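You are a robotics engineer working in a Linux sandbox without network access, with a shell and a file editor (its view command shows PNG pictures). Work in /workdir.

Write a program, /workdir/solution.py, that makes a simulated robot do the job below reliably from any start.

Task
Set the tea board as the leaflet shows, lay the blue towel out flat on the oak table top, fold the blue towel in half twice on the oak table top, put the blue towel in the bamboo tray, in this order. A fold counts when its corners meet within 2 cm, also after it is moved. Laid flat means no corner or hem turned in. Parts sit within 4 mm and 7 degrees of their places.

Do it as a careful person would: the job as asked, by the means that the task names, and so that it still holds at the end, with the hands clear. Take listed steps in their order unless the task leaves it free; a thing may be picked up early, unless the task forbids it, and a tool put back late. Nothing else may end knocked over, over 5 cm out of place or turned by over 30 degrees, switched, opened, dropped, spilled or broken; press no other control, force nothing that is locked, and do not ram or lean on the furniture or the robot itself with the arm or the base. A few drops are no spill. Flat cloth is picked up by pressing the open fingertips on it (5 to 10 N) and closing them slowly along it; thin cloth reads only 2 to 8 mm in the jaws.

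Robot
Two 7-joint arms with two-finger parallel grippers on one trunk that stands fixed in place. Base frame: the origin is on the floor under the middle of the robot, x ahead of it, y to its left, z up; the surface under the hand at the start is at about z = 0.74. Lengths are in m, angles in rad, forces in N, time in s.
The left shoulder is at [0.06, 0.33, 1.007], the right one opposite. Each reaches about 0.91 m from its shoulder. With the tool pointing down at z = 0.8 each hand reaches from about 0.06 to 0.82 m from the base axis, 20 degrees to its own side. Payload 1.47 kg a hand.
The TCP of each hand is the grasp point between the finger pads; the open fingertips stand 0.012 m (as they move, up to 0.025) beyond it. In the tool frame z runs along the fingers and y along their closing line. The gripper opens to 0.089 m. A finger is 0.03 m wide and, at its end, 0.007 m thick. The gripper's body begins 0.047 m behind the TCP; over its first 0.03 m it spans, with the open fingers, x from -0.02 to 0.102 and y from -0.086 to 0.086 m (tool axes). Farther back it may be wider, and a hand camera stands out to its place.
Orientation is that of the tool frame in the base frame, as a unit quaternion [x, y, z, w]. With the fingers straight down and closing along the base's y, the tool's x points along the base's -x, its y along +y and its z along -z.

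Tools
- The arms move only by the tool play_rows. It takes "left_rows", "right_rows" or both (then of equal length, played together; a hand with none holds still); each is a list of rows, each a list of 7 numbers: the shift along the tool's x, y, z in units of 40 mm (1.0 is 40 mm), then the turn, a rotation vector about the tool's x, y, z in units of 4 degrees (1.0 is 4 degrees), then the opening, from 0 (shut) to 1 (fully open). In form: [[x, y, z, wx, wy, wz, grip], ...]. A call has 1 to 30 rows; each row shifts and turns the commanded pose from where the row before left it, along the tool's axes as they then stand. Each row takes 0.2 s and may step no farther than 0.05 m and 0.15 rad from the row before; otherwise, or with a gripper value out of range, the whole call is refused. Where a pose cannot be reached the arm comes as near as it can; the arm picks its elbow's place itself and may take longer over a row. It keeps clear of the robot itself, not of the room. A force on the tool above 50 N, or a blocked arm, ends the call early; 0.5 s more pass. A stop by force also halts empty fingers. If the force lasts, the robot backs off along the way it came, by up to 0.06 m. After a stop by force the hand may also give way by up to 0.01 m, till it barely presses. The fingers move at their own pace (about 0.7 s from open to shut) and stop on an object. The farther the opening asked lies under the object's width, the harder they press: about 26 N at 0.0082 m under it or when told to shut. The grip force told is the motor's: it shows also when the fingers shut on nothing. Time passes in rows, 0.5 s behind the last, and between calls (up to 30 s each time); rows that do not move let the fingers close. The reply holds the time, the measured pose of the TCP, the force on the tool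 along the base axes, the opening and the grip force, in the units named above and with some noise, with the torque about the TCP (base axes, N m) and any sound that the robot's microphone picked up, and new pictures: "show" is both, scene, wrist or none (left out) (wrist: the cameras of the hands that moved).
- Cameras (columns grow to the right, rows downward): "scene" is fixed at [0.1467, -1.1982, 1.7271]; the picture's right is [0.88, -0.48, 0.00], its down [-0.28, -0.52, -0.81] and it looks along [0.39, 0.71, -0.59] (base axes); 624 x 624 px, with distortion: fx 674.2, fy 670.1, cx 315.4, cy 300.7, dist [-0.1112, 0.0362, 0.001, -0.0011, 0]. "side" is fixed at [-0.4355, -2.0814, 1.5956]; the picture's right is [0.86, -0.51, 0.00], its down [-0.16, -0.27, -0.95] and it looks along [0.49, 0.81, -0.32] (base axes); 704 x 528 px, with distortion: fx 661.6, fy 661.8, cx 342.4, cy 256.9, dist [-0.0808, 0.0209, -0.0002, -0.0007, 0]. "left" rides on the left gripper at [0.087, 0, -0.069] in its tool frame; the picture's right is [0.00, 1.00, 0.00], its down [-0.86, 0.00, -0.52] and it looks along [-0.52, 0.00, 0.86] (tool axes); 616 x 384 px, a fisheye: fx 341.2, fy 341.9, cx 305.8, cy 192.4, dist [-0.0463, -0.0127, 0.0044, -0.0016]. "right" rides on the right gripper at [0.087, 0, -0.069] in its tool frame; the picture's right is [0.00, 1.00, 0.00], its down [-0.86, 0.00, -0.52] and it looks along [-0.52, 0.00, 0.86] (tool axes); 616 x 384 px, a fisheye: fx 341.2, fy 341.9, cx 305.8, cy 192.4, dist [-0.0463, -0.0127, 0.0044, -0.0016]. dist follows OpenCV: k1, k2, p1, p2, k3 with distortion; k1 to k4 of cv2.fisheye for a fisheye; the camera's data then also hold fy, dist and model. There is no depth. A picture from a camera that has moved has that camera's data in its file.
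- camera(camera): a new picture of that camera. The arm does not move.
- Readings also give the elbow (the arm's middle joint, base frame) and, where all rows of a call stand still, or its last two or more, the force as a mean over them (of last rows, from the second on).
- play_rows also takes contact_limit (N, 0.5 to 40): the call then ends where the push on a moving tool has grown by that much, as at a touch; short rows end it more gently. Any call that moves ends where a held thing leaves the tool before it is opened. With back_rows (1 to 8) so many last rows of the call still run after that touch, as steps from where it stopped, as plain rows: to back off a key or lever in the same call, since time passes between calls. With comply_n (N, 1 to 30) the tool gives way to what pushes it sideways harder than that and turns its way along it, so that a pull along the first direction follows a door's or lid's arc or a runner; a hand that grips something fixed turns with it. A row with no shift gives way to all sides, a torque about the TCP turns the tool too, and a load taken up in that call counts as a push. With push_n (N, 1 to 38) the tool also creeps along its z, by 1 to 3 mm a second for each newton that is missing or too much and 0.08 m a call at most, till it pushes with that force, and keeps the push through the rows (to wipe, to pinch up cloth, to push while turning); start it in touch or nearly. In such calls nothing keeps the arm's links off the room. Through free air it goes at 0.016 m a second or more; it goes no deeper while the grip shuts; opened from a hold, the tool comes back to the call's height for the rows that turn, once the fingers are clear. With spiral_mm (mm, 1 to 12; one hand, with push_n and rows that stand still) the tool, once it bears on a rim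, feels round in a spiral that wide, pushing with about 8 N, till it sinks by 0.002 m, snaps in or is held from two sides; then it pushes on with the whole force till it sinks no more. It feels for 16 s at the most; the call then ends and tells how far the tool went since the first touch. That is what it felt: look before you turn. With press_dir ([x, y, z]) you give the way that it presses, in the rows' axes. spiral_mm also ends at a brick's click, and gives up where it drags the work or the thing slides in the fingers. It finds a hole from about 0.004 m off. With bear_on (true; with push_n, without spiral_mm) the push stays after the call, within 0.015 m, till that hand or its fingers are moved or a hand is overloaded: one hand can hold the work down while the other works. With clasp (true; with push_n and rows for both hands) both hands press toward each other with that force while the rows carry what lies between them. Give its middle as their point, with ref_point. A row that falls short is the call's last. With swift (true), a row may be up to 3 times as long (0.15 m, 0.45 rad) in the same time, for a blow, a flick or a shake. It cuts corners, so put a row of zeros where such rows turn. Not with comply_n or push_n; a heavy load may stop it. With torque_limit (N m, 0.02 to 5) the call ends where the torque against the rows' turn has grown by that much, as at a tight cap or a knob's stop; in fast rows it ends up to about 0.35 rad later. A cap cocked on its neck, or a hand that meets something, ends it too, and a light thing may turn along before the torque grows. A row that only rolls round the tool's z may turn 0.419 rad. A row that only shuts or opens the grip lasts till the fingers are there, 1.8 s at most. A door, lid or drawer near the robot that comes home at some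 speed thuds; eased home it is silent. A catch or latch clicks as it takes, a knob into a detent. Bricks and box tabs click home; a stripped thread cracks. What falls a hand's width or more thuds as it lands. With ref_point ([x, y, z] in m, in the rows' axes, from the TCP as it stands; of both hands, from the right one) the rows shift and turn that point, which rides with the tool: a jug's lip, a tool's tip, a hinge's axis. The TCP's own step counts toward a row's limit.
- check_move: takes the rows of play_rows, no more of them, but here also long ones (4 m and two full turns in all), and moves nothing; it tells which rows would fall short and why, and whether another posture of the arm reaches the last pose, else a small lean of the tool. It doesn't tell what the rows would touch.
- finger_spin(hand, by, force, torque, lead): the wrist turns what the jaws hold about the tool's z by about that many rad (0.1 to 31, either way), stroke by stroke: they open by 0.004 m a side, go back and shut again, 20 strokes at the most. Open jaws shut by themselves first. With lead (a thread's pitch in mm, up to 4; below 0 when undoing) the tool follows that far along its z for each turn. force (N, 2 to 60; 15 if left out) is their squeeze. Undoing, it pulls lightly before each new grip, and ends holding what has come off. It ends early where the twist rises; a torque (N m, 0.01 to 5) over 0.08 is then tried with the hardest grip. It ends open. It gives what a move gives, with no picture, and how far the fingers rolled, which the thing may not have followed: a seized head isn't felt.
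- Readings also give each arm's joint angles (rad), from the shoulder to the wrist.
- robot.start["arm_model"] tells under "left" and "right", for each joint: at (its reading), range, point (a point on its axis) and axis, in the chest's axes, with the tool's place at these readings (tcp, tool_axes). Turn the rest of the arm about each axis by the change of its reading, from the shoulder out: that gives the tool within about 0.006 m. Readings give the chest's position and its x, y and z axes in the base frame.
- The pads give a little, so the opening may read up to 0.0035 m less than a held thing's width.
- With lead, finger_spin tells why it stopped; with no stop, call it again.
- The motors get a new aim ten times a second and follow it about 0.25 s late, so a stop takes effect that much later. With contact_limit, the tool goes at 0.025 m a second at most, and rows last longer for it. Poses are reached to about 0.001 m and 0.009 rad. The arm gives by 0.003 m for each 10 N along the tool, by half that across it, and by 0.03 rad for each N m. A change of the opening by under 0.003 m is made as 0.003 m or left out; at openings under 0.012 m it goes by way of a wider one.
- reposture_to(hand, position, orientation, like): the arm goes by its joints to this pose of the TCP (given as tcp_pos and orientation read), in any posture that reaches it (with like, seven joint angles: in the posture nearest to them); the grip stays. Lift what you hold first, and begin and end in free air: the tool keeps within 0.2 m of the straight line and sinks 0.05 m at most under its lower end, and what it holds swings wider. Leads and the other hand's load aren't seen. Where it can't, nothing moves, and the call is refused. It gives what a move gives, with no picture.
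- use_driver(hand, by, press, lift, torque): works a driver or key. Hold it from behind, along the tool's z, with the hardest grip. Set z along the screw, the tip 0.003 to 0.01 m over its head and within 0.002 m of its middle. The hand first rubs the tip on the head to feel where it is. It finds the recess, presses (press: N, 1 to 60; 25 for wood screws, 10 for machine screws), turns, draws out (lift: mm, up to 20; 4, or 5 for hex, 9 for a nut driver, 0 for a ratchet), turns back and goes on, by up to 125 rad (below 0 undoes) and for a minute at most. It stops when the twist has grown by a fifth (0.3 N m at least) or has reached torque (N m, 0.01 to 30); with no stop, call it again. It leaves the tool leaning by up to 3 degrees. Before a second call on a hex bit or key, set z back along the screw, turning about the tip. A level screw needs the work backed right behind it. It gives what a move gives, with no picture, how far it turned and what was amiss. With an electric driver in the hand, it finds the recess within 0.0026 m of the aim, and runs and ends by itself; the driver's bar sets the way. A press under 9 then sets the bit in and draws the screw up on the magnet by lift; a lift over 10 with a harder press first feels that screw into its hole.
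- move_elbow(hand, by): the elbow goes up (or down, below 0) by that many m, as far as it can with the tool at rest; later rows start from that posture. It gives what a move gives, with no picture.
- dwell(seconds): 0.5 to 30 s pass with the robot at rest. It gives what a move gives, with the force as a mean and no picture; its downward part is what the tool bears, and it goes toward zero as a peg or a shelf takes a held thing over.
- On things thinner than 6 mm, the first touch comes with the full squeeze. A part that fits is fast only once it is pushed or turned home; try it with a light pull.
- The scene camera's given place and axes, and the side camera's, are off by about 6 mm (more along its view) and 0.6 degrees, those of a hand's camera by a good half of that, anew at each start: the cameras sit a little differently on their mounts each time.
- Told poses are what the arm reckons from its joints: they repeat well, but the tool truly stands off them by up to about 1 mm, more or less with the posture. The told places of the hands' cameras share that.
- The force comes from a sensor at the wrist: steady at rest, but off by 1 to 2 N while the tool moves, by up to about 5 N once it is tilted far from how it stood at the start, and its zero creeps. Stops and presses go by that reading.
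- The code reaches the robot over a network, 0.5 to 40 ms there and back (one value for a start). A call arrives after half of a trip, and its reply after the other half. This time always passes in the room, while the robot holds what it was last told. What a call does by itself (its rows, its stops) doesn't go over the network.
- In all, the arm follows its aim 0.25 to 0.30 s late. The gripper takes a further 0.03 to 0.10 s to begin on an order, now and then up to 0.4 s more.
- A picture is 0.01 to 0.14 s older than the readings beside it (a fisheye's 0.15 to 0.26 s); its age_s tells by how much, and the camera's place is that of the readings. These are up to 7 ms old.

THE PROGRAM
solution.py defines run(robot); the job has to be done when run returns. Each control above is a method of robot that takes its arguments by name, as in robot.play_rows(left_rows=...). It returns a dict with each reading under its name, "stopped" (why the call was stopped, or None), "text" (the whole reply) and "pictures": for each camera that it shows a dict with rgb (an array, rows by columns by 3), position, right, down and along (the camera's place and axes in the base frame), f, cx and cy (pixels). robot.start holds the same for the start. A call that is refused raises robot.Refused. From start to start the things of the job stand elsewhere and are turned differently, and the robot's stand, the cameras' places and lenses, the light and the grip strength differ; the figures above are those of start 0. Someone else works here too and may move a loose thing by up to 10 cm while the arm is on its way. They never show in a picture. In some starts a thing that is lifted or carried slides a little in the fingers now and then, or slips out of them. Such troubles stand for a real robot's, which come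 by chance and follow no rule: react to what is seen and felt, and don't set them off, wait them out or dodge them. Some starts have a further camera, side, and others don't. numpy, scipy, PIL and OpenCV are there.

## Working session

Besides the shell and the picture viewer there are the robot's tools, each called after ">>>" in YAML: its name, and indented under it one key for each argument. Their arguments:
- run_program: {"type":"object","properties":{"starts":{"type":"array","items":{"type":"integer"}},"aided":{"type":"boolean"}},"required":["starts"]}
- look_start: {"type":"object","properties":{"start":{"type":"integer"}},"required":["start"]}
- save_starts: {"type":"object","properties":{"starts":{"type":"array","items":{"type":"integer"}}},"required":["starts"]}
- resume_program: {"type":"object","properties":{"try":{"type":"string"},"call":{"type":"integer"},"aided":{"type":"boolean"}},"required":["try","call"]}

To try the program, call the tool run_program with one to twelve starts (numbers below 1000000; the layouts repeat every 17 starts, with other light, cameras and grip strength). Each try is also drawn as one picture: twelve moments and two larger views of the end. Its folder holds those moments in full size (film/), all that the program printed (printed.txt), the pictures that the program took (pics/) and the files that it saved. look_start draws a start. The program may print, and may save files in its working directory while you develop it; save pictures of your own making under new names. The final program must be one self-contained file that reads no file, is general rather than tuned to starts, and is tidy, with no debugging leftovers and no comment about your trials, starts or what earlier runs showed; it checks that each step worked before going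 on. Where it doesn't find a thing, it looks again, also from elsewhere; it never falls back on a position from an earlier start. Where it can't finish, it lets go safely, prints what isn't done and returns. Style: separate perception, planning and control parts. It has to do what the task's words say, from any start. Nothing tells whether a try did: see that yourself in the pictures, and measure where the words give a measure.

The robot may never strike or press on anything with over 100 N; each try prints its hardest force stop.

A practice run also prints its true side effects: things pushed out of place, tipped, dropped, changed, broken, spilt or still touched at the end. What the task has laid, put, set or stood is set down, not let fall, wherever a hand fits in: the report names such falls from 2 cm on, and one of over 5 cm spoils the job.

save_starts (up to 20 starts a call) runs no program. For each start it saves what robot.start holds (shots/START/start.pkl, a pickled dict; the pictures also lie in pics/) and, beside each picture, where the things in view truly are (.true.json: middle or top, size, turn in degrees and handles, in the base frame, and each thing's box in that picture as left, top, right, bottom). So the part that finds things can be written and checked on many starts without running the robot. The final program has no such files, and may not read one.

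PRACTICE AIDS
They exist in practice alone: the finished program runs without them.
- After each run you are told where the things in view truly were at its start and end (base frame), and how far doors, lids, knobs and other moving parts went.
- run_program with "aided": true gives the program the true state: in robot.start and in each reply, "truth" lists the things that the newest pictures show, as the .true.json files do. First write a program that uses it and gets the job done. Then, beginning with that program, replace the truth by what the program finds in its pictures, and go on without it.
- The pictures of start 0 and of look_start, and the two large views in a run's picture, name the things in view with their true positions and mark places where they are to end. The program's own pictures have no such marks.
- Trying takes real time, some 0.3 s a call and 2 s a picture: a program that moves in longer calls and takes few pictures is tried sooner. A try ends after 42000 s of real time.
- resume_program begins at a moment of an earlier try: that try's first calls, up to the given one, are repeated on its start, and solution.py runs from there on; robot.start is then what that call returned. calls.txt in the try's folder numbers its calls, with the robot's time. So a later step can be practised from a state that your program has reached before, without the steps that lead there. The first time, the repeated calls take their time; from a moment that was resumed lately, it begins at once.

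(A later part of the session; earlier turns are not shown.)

```bash
cd /workdir; cat parts/44_cloth_plan.py
```

```text
# ---------------------------------------------------------------- planning: handling the towel

TIP = finger_reach(0.0)
EASY_STRETCH, FULL_STRETCH = 0.6, 0.635


@dataclass
class Hold:
    """Where the fingertips land: one lies depth inward from point, the other an opening behind it.
    With a tilt the hand leans, so that a fingertip beside the cloth bears too."""
    point: np.ndarray
    inward: float
    depth: float
    opening: float
    tilt: float = 0.0

    def pose(self, yaw, z):
        middle = self.point + heading(self.inward) * (self.depth - self.opening / 2)
        pose = Pose(at(middle, z), yaw, heading(self.inward) * self.tilt)
        return pose.shifted(-finger_reach(self.opening) * pose.axes[:, 2])


def edge_hold(point, inward, depth, tilt=0.03):
    return Hold(point, inward, depth, depth + 0.012, tilt)


def middle_hold(point, way, opening):
    return Hold(point, way, opening / 2, opening)


@dataclass
class Lay:
    """A place for cloth of some length, and the way along which the hands drag it there.
    At the end they lean by lean, with the fingers pointing back along the cloth. At first they
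    lean by slant, so that one end of the lower hem touches down before the other."""
    middle: np.ndarray
    way: float
    length: float
    lean: float = 0.0
    merit: float = 0.0
    held: float = 0.028     # of the length, in the jaws
    slant: np.ndarray = field(default_factory=lambda: np.zeros(2))

    SLIDE = 0.075
    LEANS = (0.0, 0.0, 0.0, 0.2, 0.7, 1.0)
    SLANTS = (1.0, 1.0, 1.0, 1.0, 0.5, 0.0)

    def track(self):
        """The way of the fingertips, or of the point between them, with heights over the table.
        It sinks slowly while the lower hem touches down, so that this trails and isn't tucked under."""
        free, last = self.length - self.held, self.length / 2 - self.held
        first = last - free - self.SLIDE
        stops = ((first, free + 0.028), (first + 0.028, free), (first + 0.078, free - 0.012), (first + 0.133, free - 0.032),
                 (last - 0.025, 0.05), (last, 0.014))
        return np.array([at(self.middle + ahead * heading(self.way), height + 0.03 * share * norm(self.slant))
                         for (ahead, height), share in zip(stops, self.SLANTS)])

    def leans(self):
        return [slant * self.slant - share * self.lean * heading(self.way) for share, slant in zip(self.LEANS, self.SLANTS)]

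    def across(self):
        """From the right hand to the left one."""
        side = left_of(heading(self.way))
        return side if side[1] > 0 else -side

    def places(self, hands, stop, z):
        """Where each hand's fingertips are at a stop of the track."""
        half = at(self.across() * (SIDE / 2 - 0.03), 0.0) * (len(hands) == 2)
        return {hand: self.track()[stop] + z * UP + (half if hand == "left" else -half) for hand in hands}


@dataclass
class Grasp:
    """Holds for one hand or both, the yaws to take them at, and how far the hands turn afterward."""
    holds: dict
    yaws: dict
    turn: float
    merit: float


class Surroundings:
    """The bare table that the towel may lie on, and the things that the hands must keep clear of."""

    def __init__(self, table, board, tray, clutter, z):
        self.z = z
        rim, outs = tray.rim(41)
        self.clutter = np.vstack([clutter] + [at(rim + side * 0.003 * outs, z + TRAY_RIM) for side in (-1, 1)])
        self.inland = table.inland()
        on_board = np.all(abs(turned(MAP_GRID - board.middle[:2], -board.yaw)) < BOARD_SIZE / 2, -1)
        free = table.surface() & (self.inland > 0.005) & ~on_board & (tray.beyond(MAP_GRID) > 0.003)
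        self.room = (ndimage.distance_transform_edt(free) - ndimage.distance_transform_edt(~free) - 0.5) * MAP_STEP

    def room_at(self, points):
        """How far points are from anything but bare table."""
        return self.room[map_cells(points)]

    def inland_at(self, points):
        return self.inland[map_cells(points)]


def fingertips_at(hand, place, yaw, lean=(0.0, 0.0)):
    """The pose with the shut fingertips at a place, leaning outward if the arm needs that."""
    outward = unit(place[:2] - SHOULDER[hand][:2])
    for angle in np.arange(0.0, 1.2, 0.05):
        pose = Pose(place, yaw, np.asarray(lean) + outward * angle)
        pose = pose.shifted(-TIP * pose.axes[:, 2])
        if arm_stretch(hand, pose) < EASY_STRETCH + 0.03 * (place[2] < 0.8):
            break
    return pose


def hand_points(pose, opening):
    """Points all over a hand, as clutter for the other one."""
    shares = np.array(list(itertools.product((0, 0.5, 1), (0, 1), (0, 0.5, 1))))
    local = np.vstack([low + shares * (high - low) for low, high in hand_boxes(opening)])
    return pose.p + np.vstack([local, local * [1, -1, 1]]) @ pose.axes.T


def arms_apart(places):
    """How far the right arm stays to the right of the left hand, and the left arm to the left of the right one."""
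    gaps = []
    for hand, side in (("right", 1), ("left", -1)):
        arm, other = places[hand] - SHOULDER[hand][:2], places[OTHER[hand]] - SHOULDER[hand][:2]
        beyond = other @ unit(arm) > norm(arm)
        gaps.append(norm(other - arm) if beyond else side * other @ left_of(unit(arm)))
    return min(gaps)


def plan_lay(around, hands, length, width, ways, lean=0.0):
    """The best place to lay a cloth that hangs from the hands, dragging it along one of the ways.
    With no width, it hangs from a tip. It stays over the table all the while, in case it slips."""
    half, along = length / 2, np.linspace(0, 1, 7)[:, None]
    edge = np.array([[half, 0], [half, width / 2], [-half, width / 2], [-half, 0]] if width else
                    [[half, 0], [half, 0.03], [-0.3 * half, 0.11], [-half, 0.02]])
    shape = np.vstack([a + along * (b - a) for a, b in zip(edge, edge[1:])])
    shape = np.vstack([shape, shape * [1, -1], shape * [1, 0]])
    slid = shape[shape[:, 0] < -0.9 * half] - [Lay.SLIDE, 0.0]
    middles = MAP_GRID[::2][around.room[::2] > 0.07]

    def merits(way):
        hung = middles[:, None] + turned(slid, way)
        room = np.hstack([around.room_at(middles[:, None] + turned(shape, way)), around.room_at(hung) + 0.03])
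        merit = (-10 * np.mean(np.maximum(0.05 - room, 0) ** 2, 1) / 0.05 - 4 * np.maximum(0.008 - room.min(1), 0)
                 - np.maximum(0.05 - around.inland_at(hung).min(1), 0) - 0.02 * abs(math.sin(way)) * (len(hands) == 2))
        for stop, limit, swing in ((0, 0.66 - 0.5 * (length - SIDE), 0.0), (-1, 0.67, 0.2 * lean)):
            for hand, place in Lay(np.zeros(2), way, length).places(hands, stop, 0.0).items():
                reach = np.linalg.norm(middles + place[:2] + swing * heading(way) - SHOULDER[hand][:2], axis=1)
                merit -= np.maximum(reach - limit, 0.22 + swing - reach).clip(0) + 0.02 * reach / len(hands)
        return merit

    def hands_fit(lay):
        return all(max(hand_room(fingertips_at(hand, place, lay.way + side, lay.leans()[-1]), 0.035, around.clutter)
                       for side in (-math.pi / 2, math.pi / 2)) > 0.009 for hand, place in lay.places(hands, -1, around.z).items())

    table = np.array([merits(way) for way in ways])
    ranked = zip(*np.unravel_index(np.argsort(-table, axis=None)[:3000:6], table.shape))
    return next(filter(hands_fit, (Lay(middles[j], ways[i], length, lean, table[i, j]) for i, j in ranked)), None)


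def plan_grasp(holds, around, yaws_now, turn=0.0, lay=None):
    """The best yaws for holds, such that the hands still fit when they have turned by turn and
    stand at the end of the lay. The merit is the least room; None if there is none."""
    def options(hand):
        hold, found = holds[hand], []
        for yaw in wrap(hold.inward + math.pi / 2, math.pi) + math.pi * np.arange(-3, 4):
            first = last = hold.pose(yaw, around.z)
            if lay:
                last = fingertips_at(hand, lay.places(holds, -1, around.z)[hand], yaw + turn, lay.leans()[-1])
            if all(allowed_yaw(hand, pose.p, pose.yaw) == pose.yaw for pose in (first, last)):
                room = min(3 * hand_room(first, hold.opening, around.clutter) - 0.009,
                           3 * hand_room(last, 0.035, around.clutter) - 0.009, FULL_STRETCH - arm_stretch(hand, first))
                found.append((first, last, room))
        return found

    best = None
    for choice in itertools.product(*map(options, holds)):
        room = min(0.03, *(room for _, _, room in choice))
        if len(choice) == 2:
            opening = max(hold.opening for hold in holds.values())
            room = min(room, *(hand_room(choice[0][k], opening, hand_points(choice[1][k], opening)) - 0.012 for k in (0, 1)))
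        yaws = {hand: first.yaw for hand, (first, _, _) in zip(holds, choice)}
        merit = room - 0.0005 * sum(abs(yaws[hand] - yaws_now[hand]) for hand in holds)
        if room > 0 and (best is None or merit > best.merit):
            best = Grasp(holds, yaws, turn, merit)
    return best


# ---------------------------------------------------------------- planning: spreading the towel

def hold_at(cloth, index, depth):
    index %= len(cloth.outline)
    return edge_hold(cloth.outline[index], angle_of(cloth.inward[index]), depth)


INSETS = [(0.052, 1.0), (0.036, 0.7), (0.02, 0.4)]


def corner_holds(cloth, corner, side, depth):
    """Holds on one side of a corner (0 is the counterclockwise one), each with its worth.
    A pinch close to the corner leaves it curled."""
    inward = angle_of(corner.sides[side]) + (math.pi / 2, -math.pi / 2)[side]
    for inset, worth in INSETS:
        distances = np.linalg.norm(cloth.outline - corner.point - (inset + 0.4 * corner.missing) * corner.sides[side], axis=1)
        index = np.argmin(distances)
        if inset < 0.03 or (distances[index] < 0.005 and cloth.inward[index] @ heading(inward) > 0.92):
            yield edge_hold(cloth.outline[index], inward, depth), worth


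def hold_pairs(cloth, depth):
    """Pairs of holds as (worth, hold, hold, whether both are at corners). Hung from the two ends
    of a hem the towel comes flat; from a corner and another place it shows that corner's neighbour."""
    def is_direct(first, last):
        way = cloth.stretch(first, last)
        return len(way) * cloth.PACE < 1.15 * norm(cloth.outline[way[0]] - cloth.outline[way[-1]]) + 0.02

    straight = np.exp(-(ndimage.maximum_filter1d(abs(cloth.bends(7)), 11, mode="wrap") / 0.7) ** 2)
    for a, b in itertools.permutations(cloth.corners, 2):
        apart, direct = norm(a.point - b.point), is_direct(a.index, b.index)
        if 0.14 < apart < SIDE + 0.02:
            worth = a.chance * b.chance * (1.0 if direct else 0.55) * min(1.0, 0.2 + 3 * apart)
            for (first, x), (second, y) in itertools.product(corner_holds(cloth, a, 0, depth), corner_holds(cloth, b, 1, depth)):
                yield worth * x * y, first, second, direct and apart > SIDE - 0.04
    for corner, side in itertools.product(cloth.corners, (0, 1)):
        for index in range(0, len(cloth.outline), 6):
            ends = (corner.index, index) if side == 0 else (index, corner.index)
            way, apart = cloth.stretch(*ends), norm(cloth.outline[index] - corner.point)
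            if 0.14 < apart < SIDE and len(way) < 0.55 * len(cloth.outline):
                on_hem = cloth.hem[way].mean() * cloth.hem[index] * is_direct(*ends)
                worth = (corner.chance * straight[index] * (0.08 + 0.14 * cloth.level[index] + 1.5 * apart * on_hem)
                         * min(1.0, 0.3 / (len(way) * cloth.PACE)))
                for first, x in corner_holds(cloth, corner, side, depth):
                    yield worth * x, first, hold_at(cloth, index, depth), False


def plan_two_hand_spread(cloth, around, yaws_now, depth):
    """A grasp and a lay that drags the cloth after the hands without turning it over; or None."""
    lays, best, best_worth = {}, None, 0.015
    for worth, a, b, whole_hem in sorted(hold_pairs(cloth, depth), key=lambda pair: -pair[0])[:150]:
        for right, left in ((a, b), (b, a)):
            across = left.point - right.point
            if worth <= best_worth or unit(across)[1] < -0.35 or arms_apart({"left": left.point, "right": right.point}) < 0.13:
                continue
            way = 0.0 if (cloth.middle - right.point) @ left_of(across) > 0 else math.pi
            if (way, whole_hem) not in lays:
                lays[way, whole_hem] = plan_lay(around, list(SHOULDER), SIDE if whole_hem else SIDE + 0.04, SIDE,
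                                                way + np.radians(np.arange(-20, 21, 5)))
            lay = lays[way, whole_hem]
            if lay is None:
                continue
            turn = wrap(angle_of(lay.across()) - angle_of(across))
            grasp = plan_grasp({"right": right, "left": left}, around, yaws_now, turn, lay)
            merit = grasp and worth * (0.85 + 5 * grasp.merit) * (1 - 0.1 * abs(turn)) * math.exp(2 * lay.merit)
            if grasp and merit > best_worth:
                best, best_worth = (grasp, lay), merit
    return best


def plan_turn(hand, hold, facing, lay, around, yaws_now):
    """A grasp for one hand, which then turns what faces one way into the way of the lay; or None."""
    turn = wrap(lay.way - facing)
    grasps = [plan_grasp({hand: hold}, around, yaws_now, choice, lay) for choice in (turn, turn - math.copysign(2 * math.pi, turn))]
    return max(filter(None, grasps), key=lambda grasp: grasp.merit - 0.003 * abs(grasp.turn), default=None)


def best_plan(plans):
    return max((plan for plan in plans if plan[0]), default=None,
               key=lambda plan: plan[0].merit + plan[1].merit - 0.004 * abs(plan[0].turn))


def plan_tip_lay(around, hand):
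    return plan_lay(around, [hand], 1.3 * SIDE, 0.0, np.radians(np.arange(0, 360, 15)))


def plan_hanging(holds, around, yaws_now, middle):
    """A grasp for one hand at the worthiest hold that it can take, and a lay; or None."""
    lays = {hand: plan_tip_lay(around, hand) for hand in SHOULDER}
    for _, hold in sorted(holds, key=lambda entry: -entry[0]):
        plan = best_plan((plan_turn(hand, hold, angle_of(hold.point - middle), lay, around, yaws_now), lay)
                         for hand, lay in lays.items() if lay)
        if plan:
            return plan
    return None


def plan_one_hand_spread(cloth, around, yaws_now, depth):
    """Like plan_two_hand_spread, for one hand: hung from one tip, all of the cloth comes loose."""
    holds = [(worth * (0.2 + corner.chance + max(0.0, corner.sides[0] @ corner.sides[1])), hold)
             for corner in cloth.corners for side in (0, 1) for hold, worth in corner_holds(cloth, corner, side, depth)]
    holds += [(0.1 * cloth.level[index], hold_at(cloth, index, depth)) for index in range(0, len(cloth.outline), 12)]
    return plan_hanging(holds, around, yaws_now, cloth.middle)


def plan_unfold(cloth, around, yaws_now, opening):
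    """The same for a towel that lies in layers: a small pinch on top of them takes only the uppermost."""
    holds = [(corner.chance, middle_hold(corner.point + 0.042 * unit(corner.sides.sum(0)), angle_of(side), opening))
             for corner in cloth.corners for side in corner.sides]
    holds += [(0.0, middle_hold(cloth.middle + 0.01 * way, angle_of(way), opening)) for way in spokes(6)]
    return plan_hanging(holds, around, yaws_now, cloth.middle)


def crease_stroke(frame, place, way):
    """A stroke across the crease that a pinch has left; near a hem it ends on that hem."""
    a, b = np.roll(frame.corners, -frame.facing(way + math.pi), 0)[:2]
    inward = left_of(unit(b - a))
    depth = (place - a) @ inward
    return middle_hold(place + (0.036 - depth) * (depth < 0.06) * inward, angle_of(inward), 0.066)


def corner_strokes(frame, leeway):
    """Strokes out along the diagonal at the corners that look short."""
    inwards = [unit(frame.corners.mean(0) - corner) for corner in frame.corners]
    return [middle_hold(corner + 0.048 * inward, angle_of(inward), 0.08)
            for corner, inward, gap in zip(frame.corners, inwards, frame.gaps) if gap > leeway]


def plan_stroke(stroke, around, yaws_now):
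    grasps = [plan_grasp({hand: stroke}, around, yaws_now) for hand in SHOULDER]
    return max(filter(None, grasps), default=None,
               key=lambda grasp: grasp.merit - 0.05 * norm(stroke.point - SHOULDER[next(iter(grasp.holds))][:2]))


# ---------------------------------------------------------------- planning: folding and stowing
# The towel is folded by pinching up its middle line: the halves hang side by side and are laid down together.

FOLD_LEAN = 0.6


def plan_first_fold(cloth, around, yaws_now, opening):
    """A grasp on both ends of a middle line of the flat towel, and a lay; or None."""
    lay = plan_lay(around, list(SHOULDER), SIDE / 2, SIDE, np.radians(np.arange(-20, 21, 5)), FOLD_LEAN)
    plans = []
    for edge in (0, 1) if lay else ():
        lines = [cloth.frame.between(edge, share) for share in (0.085, 0.915)]
        right, left = sorted((middle_hold(cloth.halfway(a, b), angle_of(b - a), opening) for a, b in lines),
                             key=lambda hold: hold.point[1])
        if arms_apart({"left": left.point, "right": right.point}) > 0.13:
            turn = wrap(angle_of(lay.across()) - angle_of(left.point - right.point))
            plans.append((plan_grasp({"right": right, "left": left}, around, yaws_now, turn, lay), lay))
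    return best_plan(plans)


@dataclass
class Wall:
    """A side of the tray: the middle of its outer foot, and the way from there into the tray.
    The folded towel's spine is rested on it, so that a finger gets under all four layers."""
    foot: np.ndarray
    way: float

    SHORT = 0.05            # how far before the wall the fold is laid flat
    HELD = 0.021            # how much of the spine is in the jaws
    SCOOP_LEAN, SCOOP_OPENING = 0.7, 0.06

    def places(self, *stops):
        """Places by how far they are past the wall and over the table."""
        return np.array([at(self.foot + past * heading(self.way), height) for past, height in stops])

    def lean(self, angle):
        return -angle * heading(self.way)

    def lay(self, slant=np.zeros(2)):
        return Lay(self.foot - (self.SHORT + SIDE / 4) * heading(self.way), self.way, SIDE / 2, FOLD_LEAN, 0.0, self.HELD, slant)

    def way_onto(self):
        """The fingertips' way from the end of the lay onto the rim."""
        return self.places((-0.03, TRAY_RIM + 0.014), (0.0, TRAY_RIM + 0.014), (0.005, TRAY_RIM + 0.008))

    def way_in(self):
        """The fingertips' way from the rim to where the towel lies in the middle of the tray."""
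        end = TRAY_HALF + 0.005 + SIDE / 4 - self.HELD
        return self.places((0.02, 0.05), (end - 0.025, 0.05), (end, TRAY_FLOOR + 0.016))

    def scoop_pose(self, tip, yaw, opening):
        """The leaning hand with the inner edge of its lower fingertip at a place."""
        pose = Pose(tip, yaw, self.lean(self.SCOOP_LEAN))
        across = at(-heading(self.way) * math.cos(self.SCOOP_LEAN), math.sin(self.SCOOP_LEAN))
        return pose.shifted(opening / 2 * across - finger_reach(opening) * pose.axes[:, 2])

    def way_under(self):
        """The lower fingertip's way down into the tray, under the spine and up with it."""
        return self.places((0.065, 0.07), (0.052, 0.022), (0.05, 0.013), (0.022, 0.013), (0.012, 0.02), (0.005, 0.029))


def tray_walls(tray):
    return [Wall(tray.middle - (TRAY_HALF + 0.0025) * heading(way), way) for way in tray.yaw + np.arange(4) * math.pi / 2]


def wall_merit(wall, hand, around):
    """Zero if there is room to lay the towel before a wall, and the arm reaches all the way."""
    lay = wall.lay()
    shape = turned(plane_grid((-SIDE / 4 - 0.03, -SIDE / 4), (SIDE / 4, SIDE / 4 + 0.001), SIDE / 12).reshape(-1, 2), wall.way)
    room = min(around.room_at(lay.middle + shape).min() - 0.008, around.room_at(lay.track()[1]) + 0.02,
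               around.inland_at(lay.track()[0]) - 0.03)
    reaches = [norm(place[:2] + swing * heading(wall.way) - SHOULDER[hand][:2])
               for place, swing in ((lay.track()[0], 0.0), (wall.foot, 0.16), (wall.way_in()[-1], 0.13))]
    return 4 * min(room, 0.0) + min(0.0, 0.68 - max(reaches)) + min(0.0, min(reaches) - 0.27)


def plan_second_fold(cloth, spine, around, yaws_now, tray, holds, slant):
    """Two grasps for one hand across the middle of the once folded towel, a lay and the wall that
    it leads to; or None. The first fold is the edge that faces the way spine. There both layers
    must rise together, so the first grasp raises a ridge from there, and the second one takes it."""
    frame = cloth.frame
    edge = (frame.facing(spine) + 3) % 4
    lines = [frame.between(edge, 1 - inset / frame.sides[edge]) for inset, _ in holds]
    ridge, hold = (middle_hold(cloth.halfway(a, b), angle_of(b - a), opening) for (a, b), (_, opening) in zip(lines, holds))
    plans = []
    for wall, hand, side in itertools.product(tray_walls(tray), SHOULDER, (0.0, math.pi)):
        merit = wall_merit(wall, hand, around)
        grasp = merit > -0.15 and plan_turn(hand, hold, hold.inward + side, wall.lay(), around, yaws_now)
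        first = grasp and plan_grasp({hand: ridge}, around, grasp.yaws)
        if first:
            lay = wall.lay(slant * turned(unit(hold.point - ridge.point), grasp.turn))
            plans.append((grasp, replace(lay, merit=merit + first.merit), first, wall))
    return best_plan(plans)
```

```bash
cd /workdir; cat parts/26_cloth_sight.py; cat parts/50_control.py parts/60_station.py
```

```text
# ---------------------------------------------------------------- perception: the towel

SIDE = 0.295
CHECK = SIDE / 6            # from one stripe to the next


@dataclass
class Corner:
    """Where two straight stretches of the outline meet; sides are their ways from there."""
    index: int
    point: np.ndarray
    sides: np.ndarray
    missing: float          # how far the cloth stays short of the point
    chance: float           # that it is one of the towel's own four


@dataclass
class Frame:
    """The four straight edges of a spread or folded towel. Corners go counterclockwise; gaps tell
    how far the cloth stays short of each, and ragged how far the outline strays from the edges."""
    corners: np.ndarray
    gaps: np.ndarray
    ragged: float

    @property
    def sides(self):
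        return np.linalg.norm(np.roll(self.corners, -1, 0) - self.corners, axis=1)

    def facing(self, way):
        """The edge that faces a way best; an edge has the number of its first corner."""
        edges = np.roll(self.corners, -1, 0) - self.corners
        return int(np.argmax(edges @ left_of(heading(way)) / self.sides))

    def between(self, edge, share):
        """The ends of a line from an edge to the opposite one, at a share of that edge's length."""
        a, b, c, d = np.roll(self.corners, -edge, 0)
        return a + share * (b - a), d + share * (c - d)


class Cloth:
    """The towel as one picture shows it, mapped onto the plane of the table."""

    STEP = 0.0015
    PACE = 0.002            # between the points of the outline

    def __init__(self, view, z, near):
        self.low = np.asarray(near[:2]) - 0.36
        self.grid = plane_grid(self.low, self.low + 0.72, self.STEP)
        self.tones, self.seen = view.sample(at(self.grid, z + 0.002))
        blue = ndimage.binary_opening(self.seen & (self.tones[..., 2] < -0.6), np.ones((2, 2)))
        pale = self.seen & (self.tones[..., 2] < -0.25) & (ndimage.distance_transform_edt(~blue) * self.STEP < 0.012)
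        self.mask = ndimage.binary_fill_holes(biggest_patch(ndimage.binary_opening(pale, np.ones((3, 3)))))
        self.area = self.mask.sum() * self.STEP ** 2
        self.found = self.area > 0.003
        self.whole = self.found and bool(self.seen[ndimage.binary_dilation(self.mask, np.ones((5, 5)))].all())
        self.middle = self.grid[self.mask].mean(0) if self.found else np.asarray(near[:2])
        if self.found:
            self.red = self.tones[..., 0] + self.tones[..., 1]
            inside = ndimage.distance_transform_edt(self.mask) * self.STEP > 0.0095
            self.slopes = [ndimage.gaussian_filter(self.red, 1.0, order=order) * inside for order in ((1, 0), (0, 1))]
            self.outline = self._outline()
            self.along = self._chords(-7, 7)
            self.inward = turned(self.along, math.pi / 2)
            self.hem, self.level = self._look_inward()
            self.corners = self._corners()
            self.frame = self._frame()

    def at(self, image, points):
        cells = (np.asarray(points) - self.low) / self.STEP
        return ndimage.map_coordinates(image, np.moveaxis(cells, -1, 0), order=1, mode="nearest")

    def stretch(self, first, last):
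        """The indices of the outline from first to last, counterclockwise."""
        return np.arange(first, first + (last - first) % len(self.outline) + 1) % len(self.outline)

    def bends(self, reach):
        """How far the outline turns to the left at each point, judged over reach points to either side."""
        before, after = self._chords(-reach, 0), self._chords(0, reach)
        return wrap(np.arctan2(after[:, 1], after[:, 0]) - np.arctan2(before[:, 1], before[:, 0]))

    def _chords(self, first, last):
        chords = np.roll(self.outline, -last, 0) - np.roll(self.outline, -first, 0)
        return chords / np.maximum(np.linalg.norm(chords, axis=1, keepdims=True), 1e-9)

    def _outline(self):
        """Evenly spaced points round the cloth, counterclockwise."""
        line = max(cv2.findContours(self.mask.astype(np.uint8), cv2.RETR_EXTERNAL, cv2.CHAIN_APPROX_NONE)[0], key=len)
        line = ndimage.gaussian_filter1d(self.low + line[:, 0, ::-1] * self.STEP, 1.0, axis=0, mode="wrap")
        line = np.vstack([line, line[:1]])
        run = np.append(0, np.cumsum(np.linalg.norm(np.diff(line, axis=0), axis=1)))
        marks = np.arange(0, run[-1], self.PACE)
        return np.stack([np.interp(marks, run, line[:, k]) for k in (0, 1)], -1)

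    def _look_inward(self):
        """How much each point of the outline looks like a hem, and how level the cloth lies there.

        The stripes meet a hem squarely and keep a check's width from it; at a fold they don't.
        Level cloth is of a deeper blue than sloping cloth.
        """
        points = self.outline[:, None] + np.linspace(0.011, 0.034, 9)[:, None] * self.inward[:, None]
        across = sum(self.at(slope, points) * self.inward[:, k:k + 1] for k, slope in enumerate(self.slopes))
        crossings = ndimage.uniform_filter1d((across ** 2).mean(1), 21, mode="wrap")
        depth = ndimage.minimum_filter(ndimage.uniform_filter(self.tones[..., 1] + self.tones[..., 2], 3), 5)
        deepest = np.percentile(depth[self.mask], 10)
        level = np.clip(1 - (self.at(depth, points) - deepest) / 0.35, 0, 1).mean(1)
        return 1 / (1 + (crossings / 0.002) ** 2), ndimage.uniform_filter1d(level, 15, mode="wrap")

    def _corners(self):
        bends, count, corners = self.bends(16), len(self.outline), []
        for i in np.flatnonzero((bends == ndimage.maximum_filter1d(bends, 25, mode="wrap")) & (bends > 0.95)):
            arms = [self.outline[(i + sign * np.arange(6, 23)) % count] for sign in (1, -1)]
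            sides = np.array([unit(arm[-5:].mean(0) - arm[:5].mean(0)) for arm in arms])
            angle = math.atan2(sides[1] @ left_of(sides[0]), sides[0] @ sides[1])
            if 0.4 < angle < 2.2:
                first, second = arms[0].mean(0), arms[1].mean(0)
                point = first + sides[0] * np.linalg.solve(sides.T, second - first)[0]
                missing = np.linalg.norm(self.outline - point, axis=1).min()
                corners.append(Corner(int(i), point, sides, missing, self._chance(point, sides, angle, missing)))
        return corners

    def _chance(self, point, sides, angle, missing):
        """The towel's own corners are square and sharp, stick far out, and are plain blue up to
        the first stripe."""
        patch = point + plane_grid((0, 0), (0.057, 0.057), 0.002) @ sides
        red = self.at(self.red, patch)
        stripe = max(line[21:28].max() - line[6:17].max() for line in (red[:, 5:17].mean(1), red[5:17].mean(0)))
        pattern = np.hypot(*(self.at(slope, patch[5:16, 5:16]) for slope in self.slopes)).mean()
        out = norm(point - self.middle) / np.linalg.norm(self.outline - self.middle, axis=1).max()
        odds = (2.3 * stripe - 1.3 * math.log(pattern + 0.005) - 190 * missing - 2.1 * abs(angle - math.pi / 2)
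                + 3.9 * out - 6.8)
        return 1 / (1 + math.exp(-odds))

    def _frame(self):
        """None, unless the cloth is roughly a rectangle."""
        box = cv2.boxPoints(cv2.minAreaRect((self.outline * 1000).astype(np.float32))).astype(float) / 1000
        box = box if (box[2] - box[1]) @ left_of(box[1] - box[0]) > 0 else box[::-1]
        if self.area < 0.8 * norm(box[1] - box[0]) * norm(box[2] - box[1]):
            return None
        normals, offsets = [], []
        for a, b in zip(box, np.roll(box, -1, 0)):
            inward = left_of(unit(b - a))
            on_edge = (abs((self.outline - (a + b) / 2) @ unit(b - a)) < 0.38 * norm(b - a)) & (self.inward @ inward > 0.6)
            if on_edge.sum() < 10:
                return None
            line = cv2.fitLine(self.outline[on_edge].astype(np.float32), cv2.DIST_L1, 0, 1e-4, 1e-3).ravel().astype(float)
            normals.append(left_of(line[:2]) * np.sign(left_of(line[:2]) @ inward))
            offsets.append(normals[-1] @ line[2:])
        corners = np.array([np.linalg.solve([normals[i - 1], normals[i]], [offsets[i - 1], offsets[i]]) for i in range(4)])
        gaps = np.linalg.norm(self.outline[:, None] - corners, axis=-1).min(0)
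        return Frame(corners, gaps, float(abs((self.outline @ np.transpose(normals) - offsets).min(1)).max()))

    def halfway(self, first, last):
        """The middle of the cloth itself between points on opposite hems. It lies at the edge
        of the middle stripe, on the side of the hem that has a stripe of its own."""
        way, middle = unit(last - first), (first + last) / 2
        band = np.linspace(-0.018, 0.018, 19)[:, None] * left_of(way)
        shifts = np.arange(-0.02, 0.0201, 0.0005)
        teeth = shifts[:, None] + CHECK * np.arange(-1, 2)
        stripes = np.median(self.at(self.red, middle + teeth[..., None, None] * way + band), -1).sum(1)
        stripe = shifts[np.argmax(ndimage.gaussian_filter1d(stripes, 5.0, mode="nearest"))]
        blueness = self.tones[..., 0] - self.tones[..., 2]
        rim = np.arange(0.0, 0.0101, 0.001)[:, None, None] * way
        pale = [np.median(self.at(blueness, end + inward * rim + band), -1).max() for end, inward in ((first, 1), (last, -1))]
        return middle + (stripe + 0.003 * np.sign(pale[1] - pale[0])) * way

    def is_open(self):
        """Whether it lies in one layer, but for creases and curled corners."""
        return bool(self.whole and self.frame and self.area > 0.925 * SIDE ** 2 and self.frame.sides.min() > SIDE - 0.026
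                    and self.frame.ragged < 0.017)

    def is_flat(self, leeway=0.0075):
        return (self.is_open() and self.area > 0.97 * SIDE ** 2 and self.frame.sides.min() > SIDE - 1.5 * leeway
                and max(self.frame.ragged, self.frame.gaps.max()) < leeway)

    def misfit(self, length, width):
        """How far it is from a rectangle of that size. A layer that is out of line adds to the size."""
        if not (self.whole and self.frame):
            return math.inf
        sides = self.frame.sides
        return max(self.frame.ragged / 2, min(abs(sides - np.roll([length, width] * 2, shift)).max() for shift in (0, 1)))

    def moved(self, view, place, radius, z):
        """How far the outline round a place lies from where a closer view shows it."""
        near = np.linalg.norm(self.outline - place, axis=1) < radius
        offsets = np.arange(-0.02, 0.0201, 0.001)
        tones, seen = view.sample(at(self.outline[near, None] + offsets[:, None] * self.inward[near, None], z + 0.002))
        wrong = np.sum(((tones[..., 2] < -0.25) != (offsets > 0)) & seen, 1)[seen.mean(1) > 0.7] * 0.001
        return float(np.percentile(wrong, 65)) if len(wrong) else 0.0

# ---------------------------------------------------------------- control

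class Arms:
    """Turns poses into rows, and keeps the newest readings."""

    ROW_TIME = 0.2
    ROW_TURN = 0.145

    def __init__(self, robot):
        self.robot = robot
        self.reading = robot.start
        self.yaw = {"left": 0.0, "right": 0.0}
        self.grip = {hand: min(1.0, self.opening(hand) / MAX_OPENING) for hand in self.yaw}

    def pose(self, hand):
        axes = Rotation.from_quat(self.reading[hand + "_orientation"]).as_matrix()
        return Pose.from_axes(self.reading[hand + "_tcp_pos"], axes, self.yaw[hand])

    def opening(self, hand):
        return self.reading[hand + "_opening"]

    def force(self, hand):
        return np.array(self.reading[hand + "_force"])

    def move(self, paths, speed=0.22, openings=None, rest=0, **options):
        """Takes the hands through their waypoints together; True if nothing stopped them."""
        tracks = {hand: [self.pose(hand)] for hand in paths}
        for goals in zip(*paths.values()):
            legs = [(tracks[hand][-1], goal) for hand, goal in zip(paths, goals)]
            count = max(self._rows_needed(a, b, speed) for a, b in legs)
            for hand, (a, b) in zip(paths, legs):
                tracks[hand] += [a.toward(b, (i + 1) / count) for i in range(count)]
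        for hand, width in (openings or {}).items():
            self.grip[hand] = float(np.clip(width / MAX_OPENING, 0, 1))
        tracks = {hand: track + track[-1:] * rest for hand, track in tracks.items()}
        grips = {hand: [self.grip[hand]] * (len(track) - 1) for hand, track in tracks.items()}
        return self.play(tracks, grips, **options)

    def go(self, hand, *waypoints, opening=None, **options):
        openings = None if opening is None else {hand: opening}
        return self.move({hand: waypoints}, openings=openings, **options)

    def jaws(self, openings, rows=1, before=0, after=0, shift=np.zeros(3), **options):
        """Changes the openings evenly over some rows, while the hands rest or move by shift."""
        tracks, grips = {}, {}
        for hand, width in openings.items():
            first, last = self.grip[hand], float(np.clip(width / MAX_OPENING, 0, 1))
            shares = np.clip(np.arange(-before, rows + after + 1) / rows, 0, 1)
            grips[hand] = [float(np.clip(first + share * (last - first), 0, 1)) for share in shares[1:]]
            tracks[hand] = [self.pose(hand).shifted(share * shift) for share in shares]
            self.grip[hand] = last
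        return self.play(tracks, grips, **options)

    def play(self, tracks, grips, **options):
        """Plays tracks of poses. Where an arm falls short, it tries again with its elbow raised."""
        done, total, setbacks = 0, len(next(iter(grips.values()))), 0
        while done < total:
            end = min(done + 30, total)
            rows = {hand + "_rows": [self._row(a, b, grip) for a, b, grip in
                                     zip(track[done:end], track[done + 1:], grips[hand][done:])]
                    for hand, track in tracks.items()}
            self.reading = self.robot.play_rows(**rows, **options)
            reached = {hand: self._follow(hand, track, done, end) for hand, track in tracks.items()}
            if self.reading["stopped"]:
                return False
            short = [hand for hand in tracks if hand + " hand out of reach" in self.reading["text"]]
            if short:
                setbacks += 1
                if setbacks > 2:
                    return False
                for hand in short:
                    self.raise_elbow(hand, 0.0)
                end = min(min(reached.values()), total - 1)
                if not self._rejoin({hand: track[end] for hand, track in tracks.items()}):
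                    return False
            done = end
        return True

    def raise_elbow(self, hand, leeway=0.13):
        """Turning the hand makes the elbow drift sideways and down; this brings it back."""
        pose = self.pose(hand)
        wrist = pose.p - 0.247 * pose.axes[:, 2] - SHOULDER[hand]
        elbow = np.array(self.reading[hand + "_elbow"]) - SHOULDER[hand]
        if abs(elbow[:2] @ left_of(unit(wrist[:2]))) > leeway:
            self.reading = self.robot.move_elbow(hand=hand, by=0.25)

    def wound_up(self, hand):
        return max(abs(angle) for angle in self.reading[hand + "_joint angles"][0:5:2]) > 2.2

    def reposture(self, hand, pose):
        """Goes to a pose in free air by the joints, into an easy posture."""
        try:
            self.reading = self.robot.reposture_to(
                hand=hand, position=pose.p.tolist(), orientation=Rotation.from_matrix(pose.axes).as_quat().tolist(),
                like=easy_posture(hand, pose))
        except self.robot.Refused:
            return False
        self.yaw[hand] = pose.yaw
        return True

    def _follow(self, hand, track, first, last):
        """The index of the pose that the hand has come to; it also tells the yaw's whole turns."""
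        here = self.pose(hand)
        index = min(range(last, first - 1, -1),
                    key=lambda i: norm(track[i].p - here.p) + 0.1 * abs(wrap(track[i].yaw - here.yaw)))
        self.yaw[hand] = track[index].yaw
        return index

    def _rejoin(self, poses):
        rows = {}
        for hand, goal in poses.items():
            steps = [self.pose(hand).toward(goal, t) for t in np.linspace(0, 1, 5)]
            rows[hand + "_rows"] = [self._row(a, b, self.grip[hand]) for a, b in zip(steps, steps[1:])]
        self.reading = self.robot.play_rows(**rows)
        return not self.reading["stopped"] and "out of reach" not in self.reading["text"]

    def _rows_needed(self, a, b, speed):
        turn = abs(b.yaw - a.yaw) + norm(b.lean - a.lean)
        return max(1, math.ceil(norm(b.p - a.p) / (speed * self.ROW_TIME) - 0.02), math.ceil(turn / self.ROW_TURN))

    @staticmethod
    def _row(a, b, grip):
        shift = a.axes.T @ (b.p - a.p) / 0.04
        turn = Rotation.from_matrix(a.axes.T @ b.axes).as_rotvec() / math.radians(4)
        return [float(v) for v in (*shift, *turn, grip)]


# ---------------------------------------------------------------- the robot at its table

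class Unfinished(Exception):
    """A step that could not be done."""


class Station:
    """The arms, their cameras and what is known of the table."""

    TRAVEL = 0.2            # height over the table at which an empty hand is above everything

    def __init__(self, robot):
        self.robot = robot
        self.arms = Arms(robot)
        self.mounts = {"left": np.zeros(6), "right": np.zeros(6)}
        self.z = 0.74
        self.table = TableMap()

    def view(self, hand):
        picture = self.robot.camera(camera=hand)["pictures"][hand]
        return View(picture, self.arms.pose(hand), self.arms.opening(hand), self.mounts[hand])

    def travel(self, poses, openings=None, rest=0, ceiling=None):
        """Moves empty hands to poses, by way of a height that clears the things on the table."""
        level = self.z + (ceiling or self.TRAVEL)
        for _ in range(2):
            starts = {hand: self.arms.pose(hand) for hand in poses}
            far = any(norm((pose.p - starts[hand].p)[:2]) > 0.02 or abs(pose.yaw - starts[hand].yaw) > 0.2
                      for hand, pose in poses.items())
            stops = [stop for stop in (starts, poses) if far and min(pose.p[2] for pose in stop.values()) < level - 0.005]
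            ways = {hand: [stop[hand].at_height(max(level, stop[hand].p[2])) for stop in stops] + [pose]
                    for hand, pose in poses.items()}
            if self.arms.move(ways, speed=0.24, openings=openings, rest=rest):
                for hand in poses:
                    self.arms.raise_elbow(hand)
                return True
            for hand in poses:
                self.unwind(hand)
        return False

    def unwind(self, hand):
        """Draws an empty hand back into free air and gives its arm an easy posture there."""
        here, home = self.arms.pose(hand), self.home(hand)
        self.arms.go(hand, here.at_height(max(here.p[2], home.p[2])))
        self.arms.go(hand, replace(self.arms.pose(hand), p=(here.p + home.p) / 2).at_height(home.p[2]))
        self.arms.reposture(hand, home)

    def home(self, hand, aside=0.0):
        place = np.array([0.36, SHOULDER[hand][1] + math.copysign(aside, SHOULDER[hand][1]), self.z + 0.3])
        return Pose(place, allowed_yaw(hand, place, self.arms.pose(hand).yaw))

    def look_from(self, hand, pose, opening=None, ceiling=None):
        self.travel({hand: pose}, None if opening is None else {hand: opening}, rest=2, ceiling=ceiling)
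        return self.view(hand)
```

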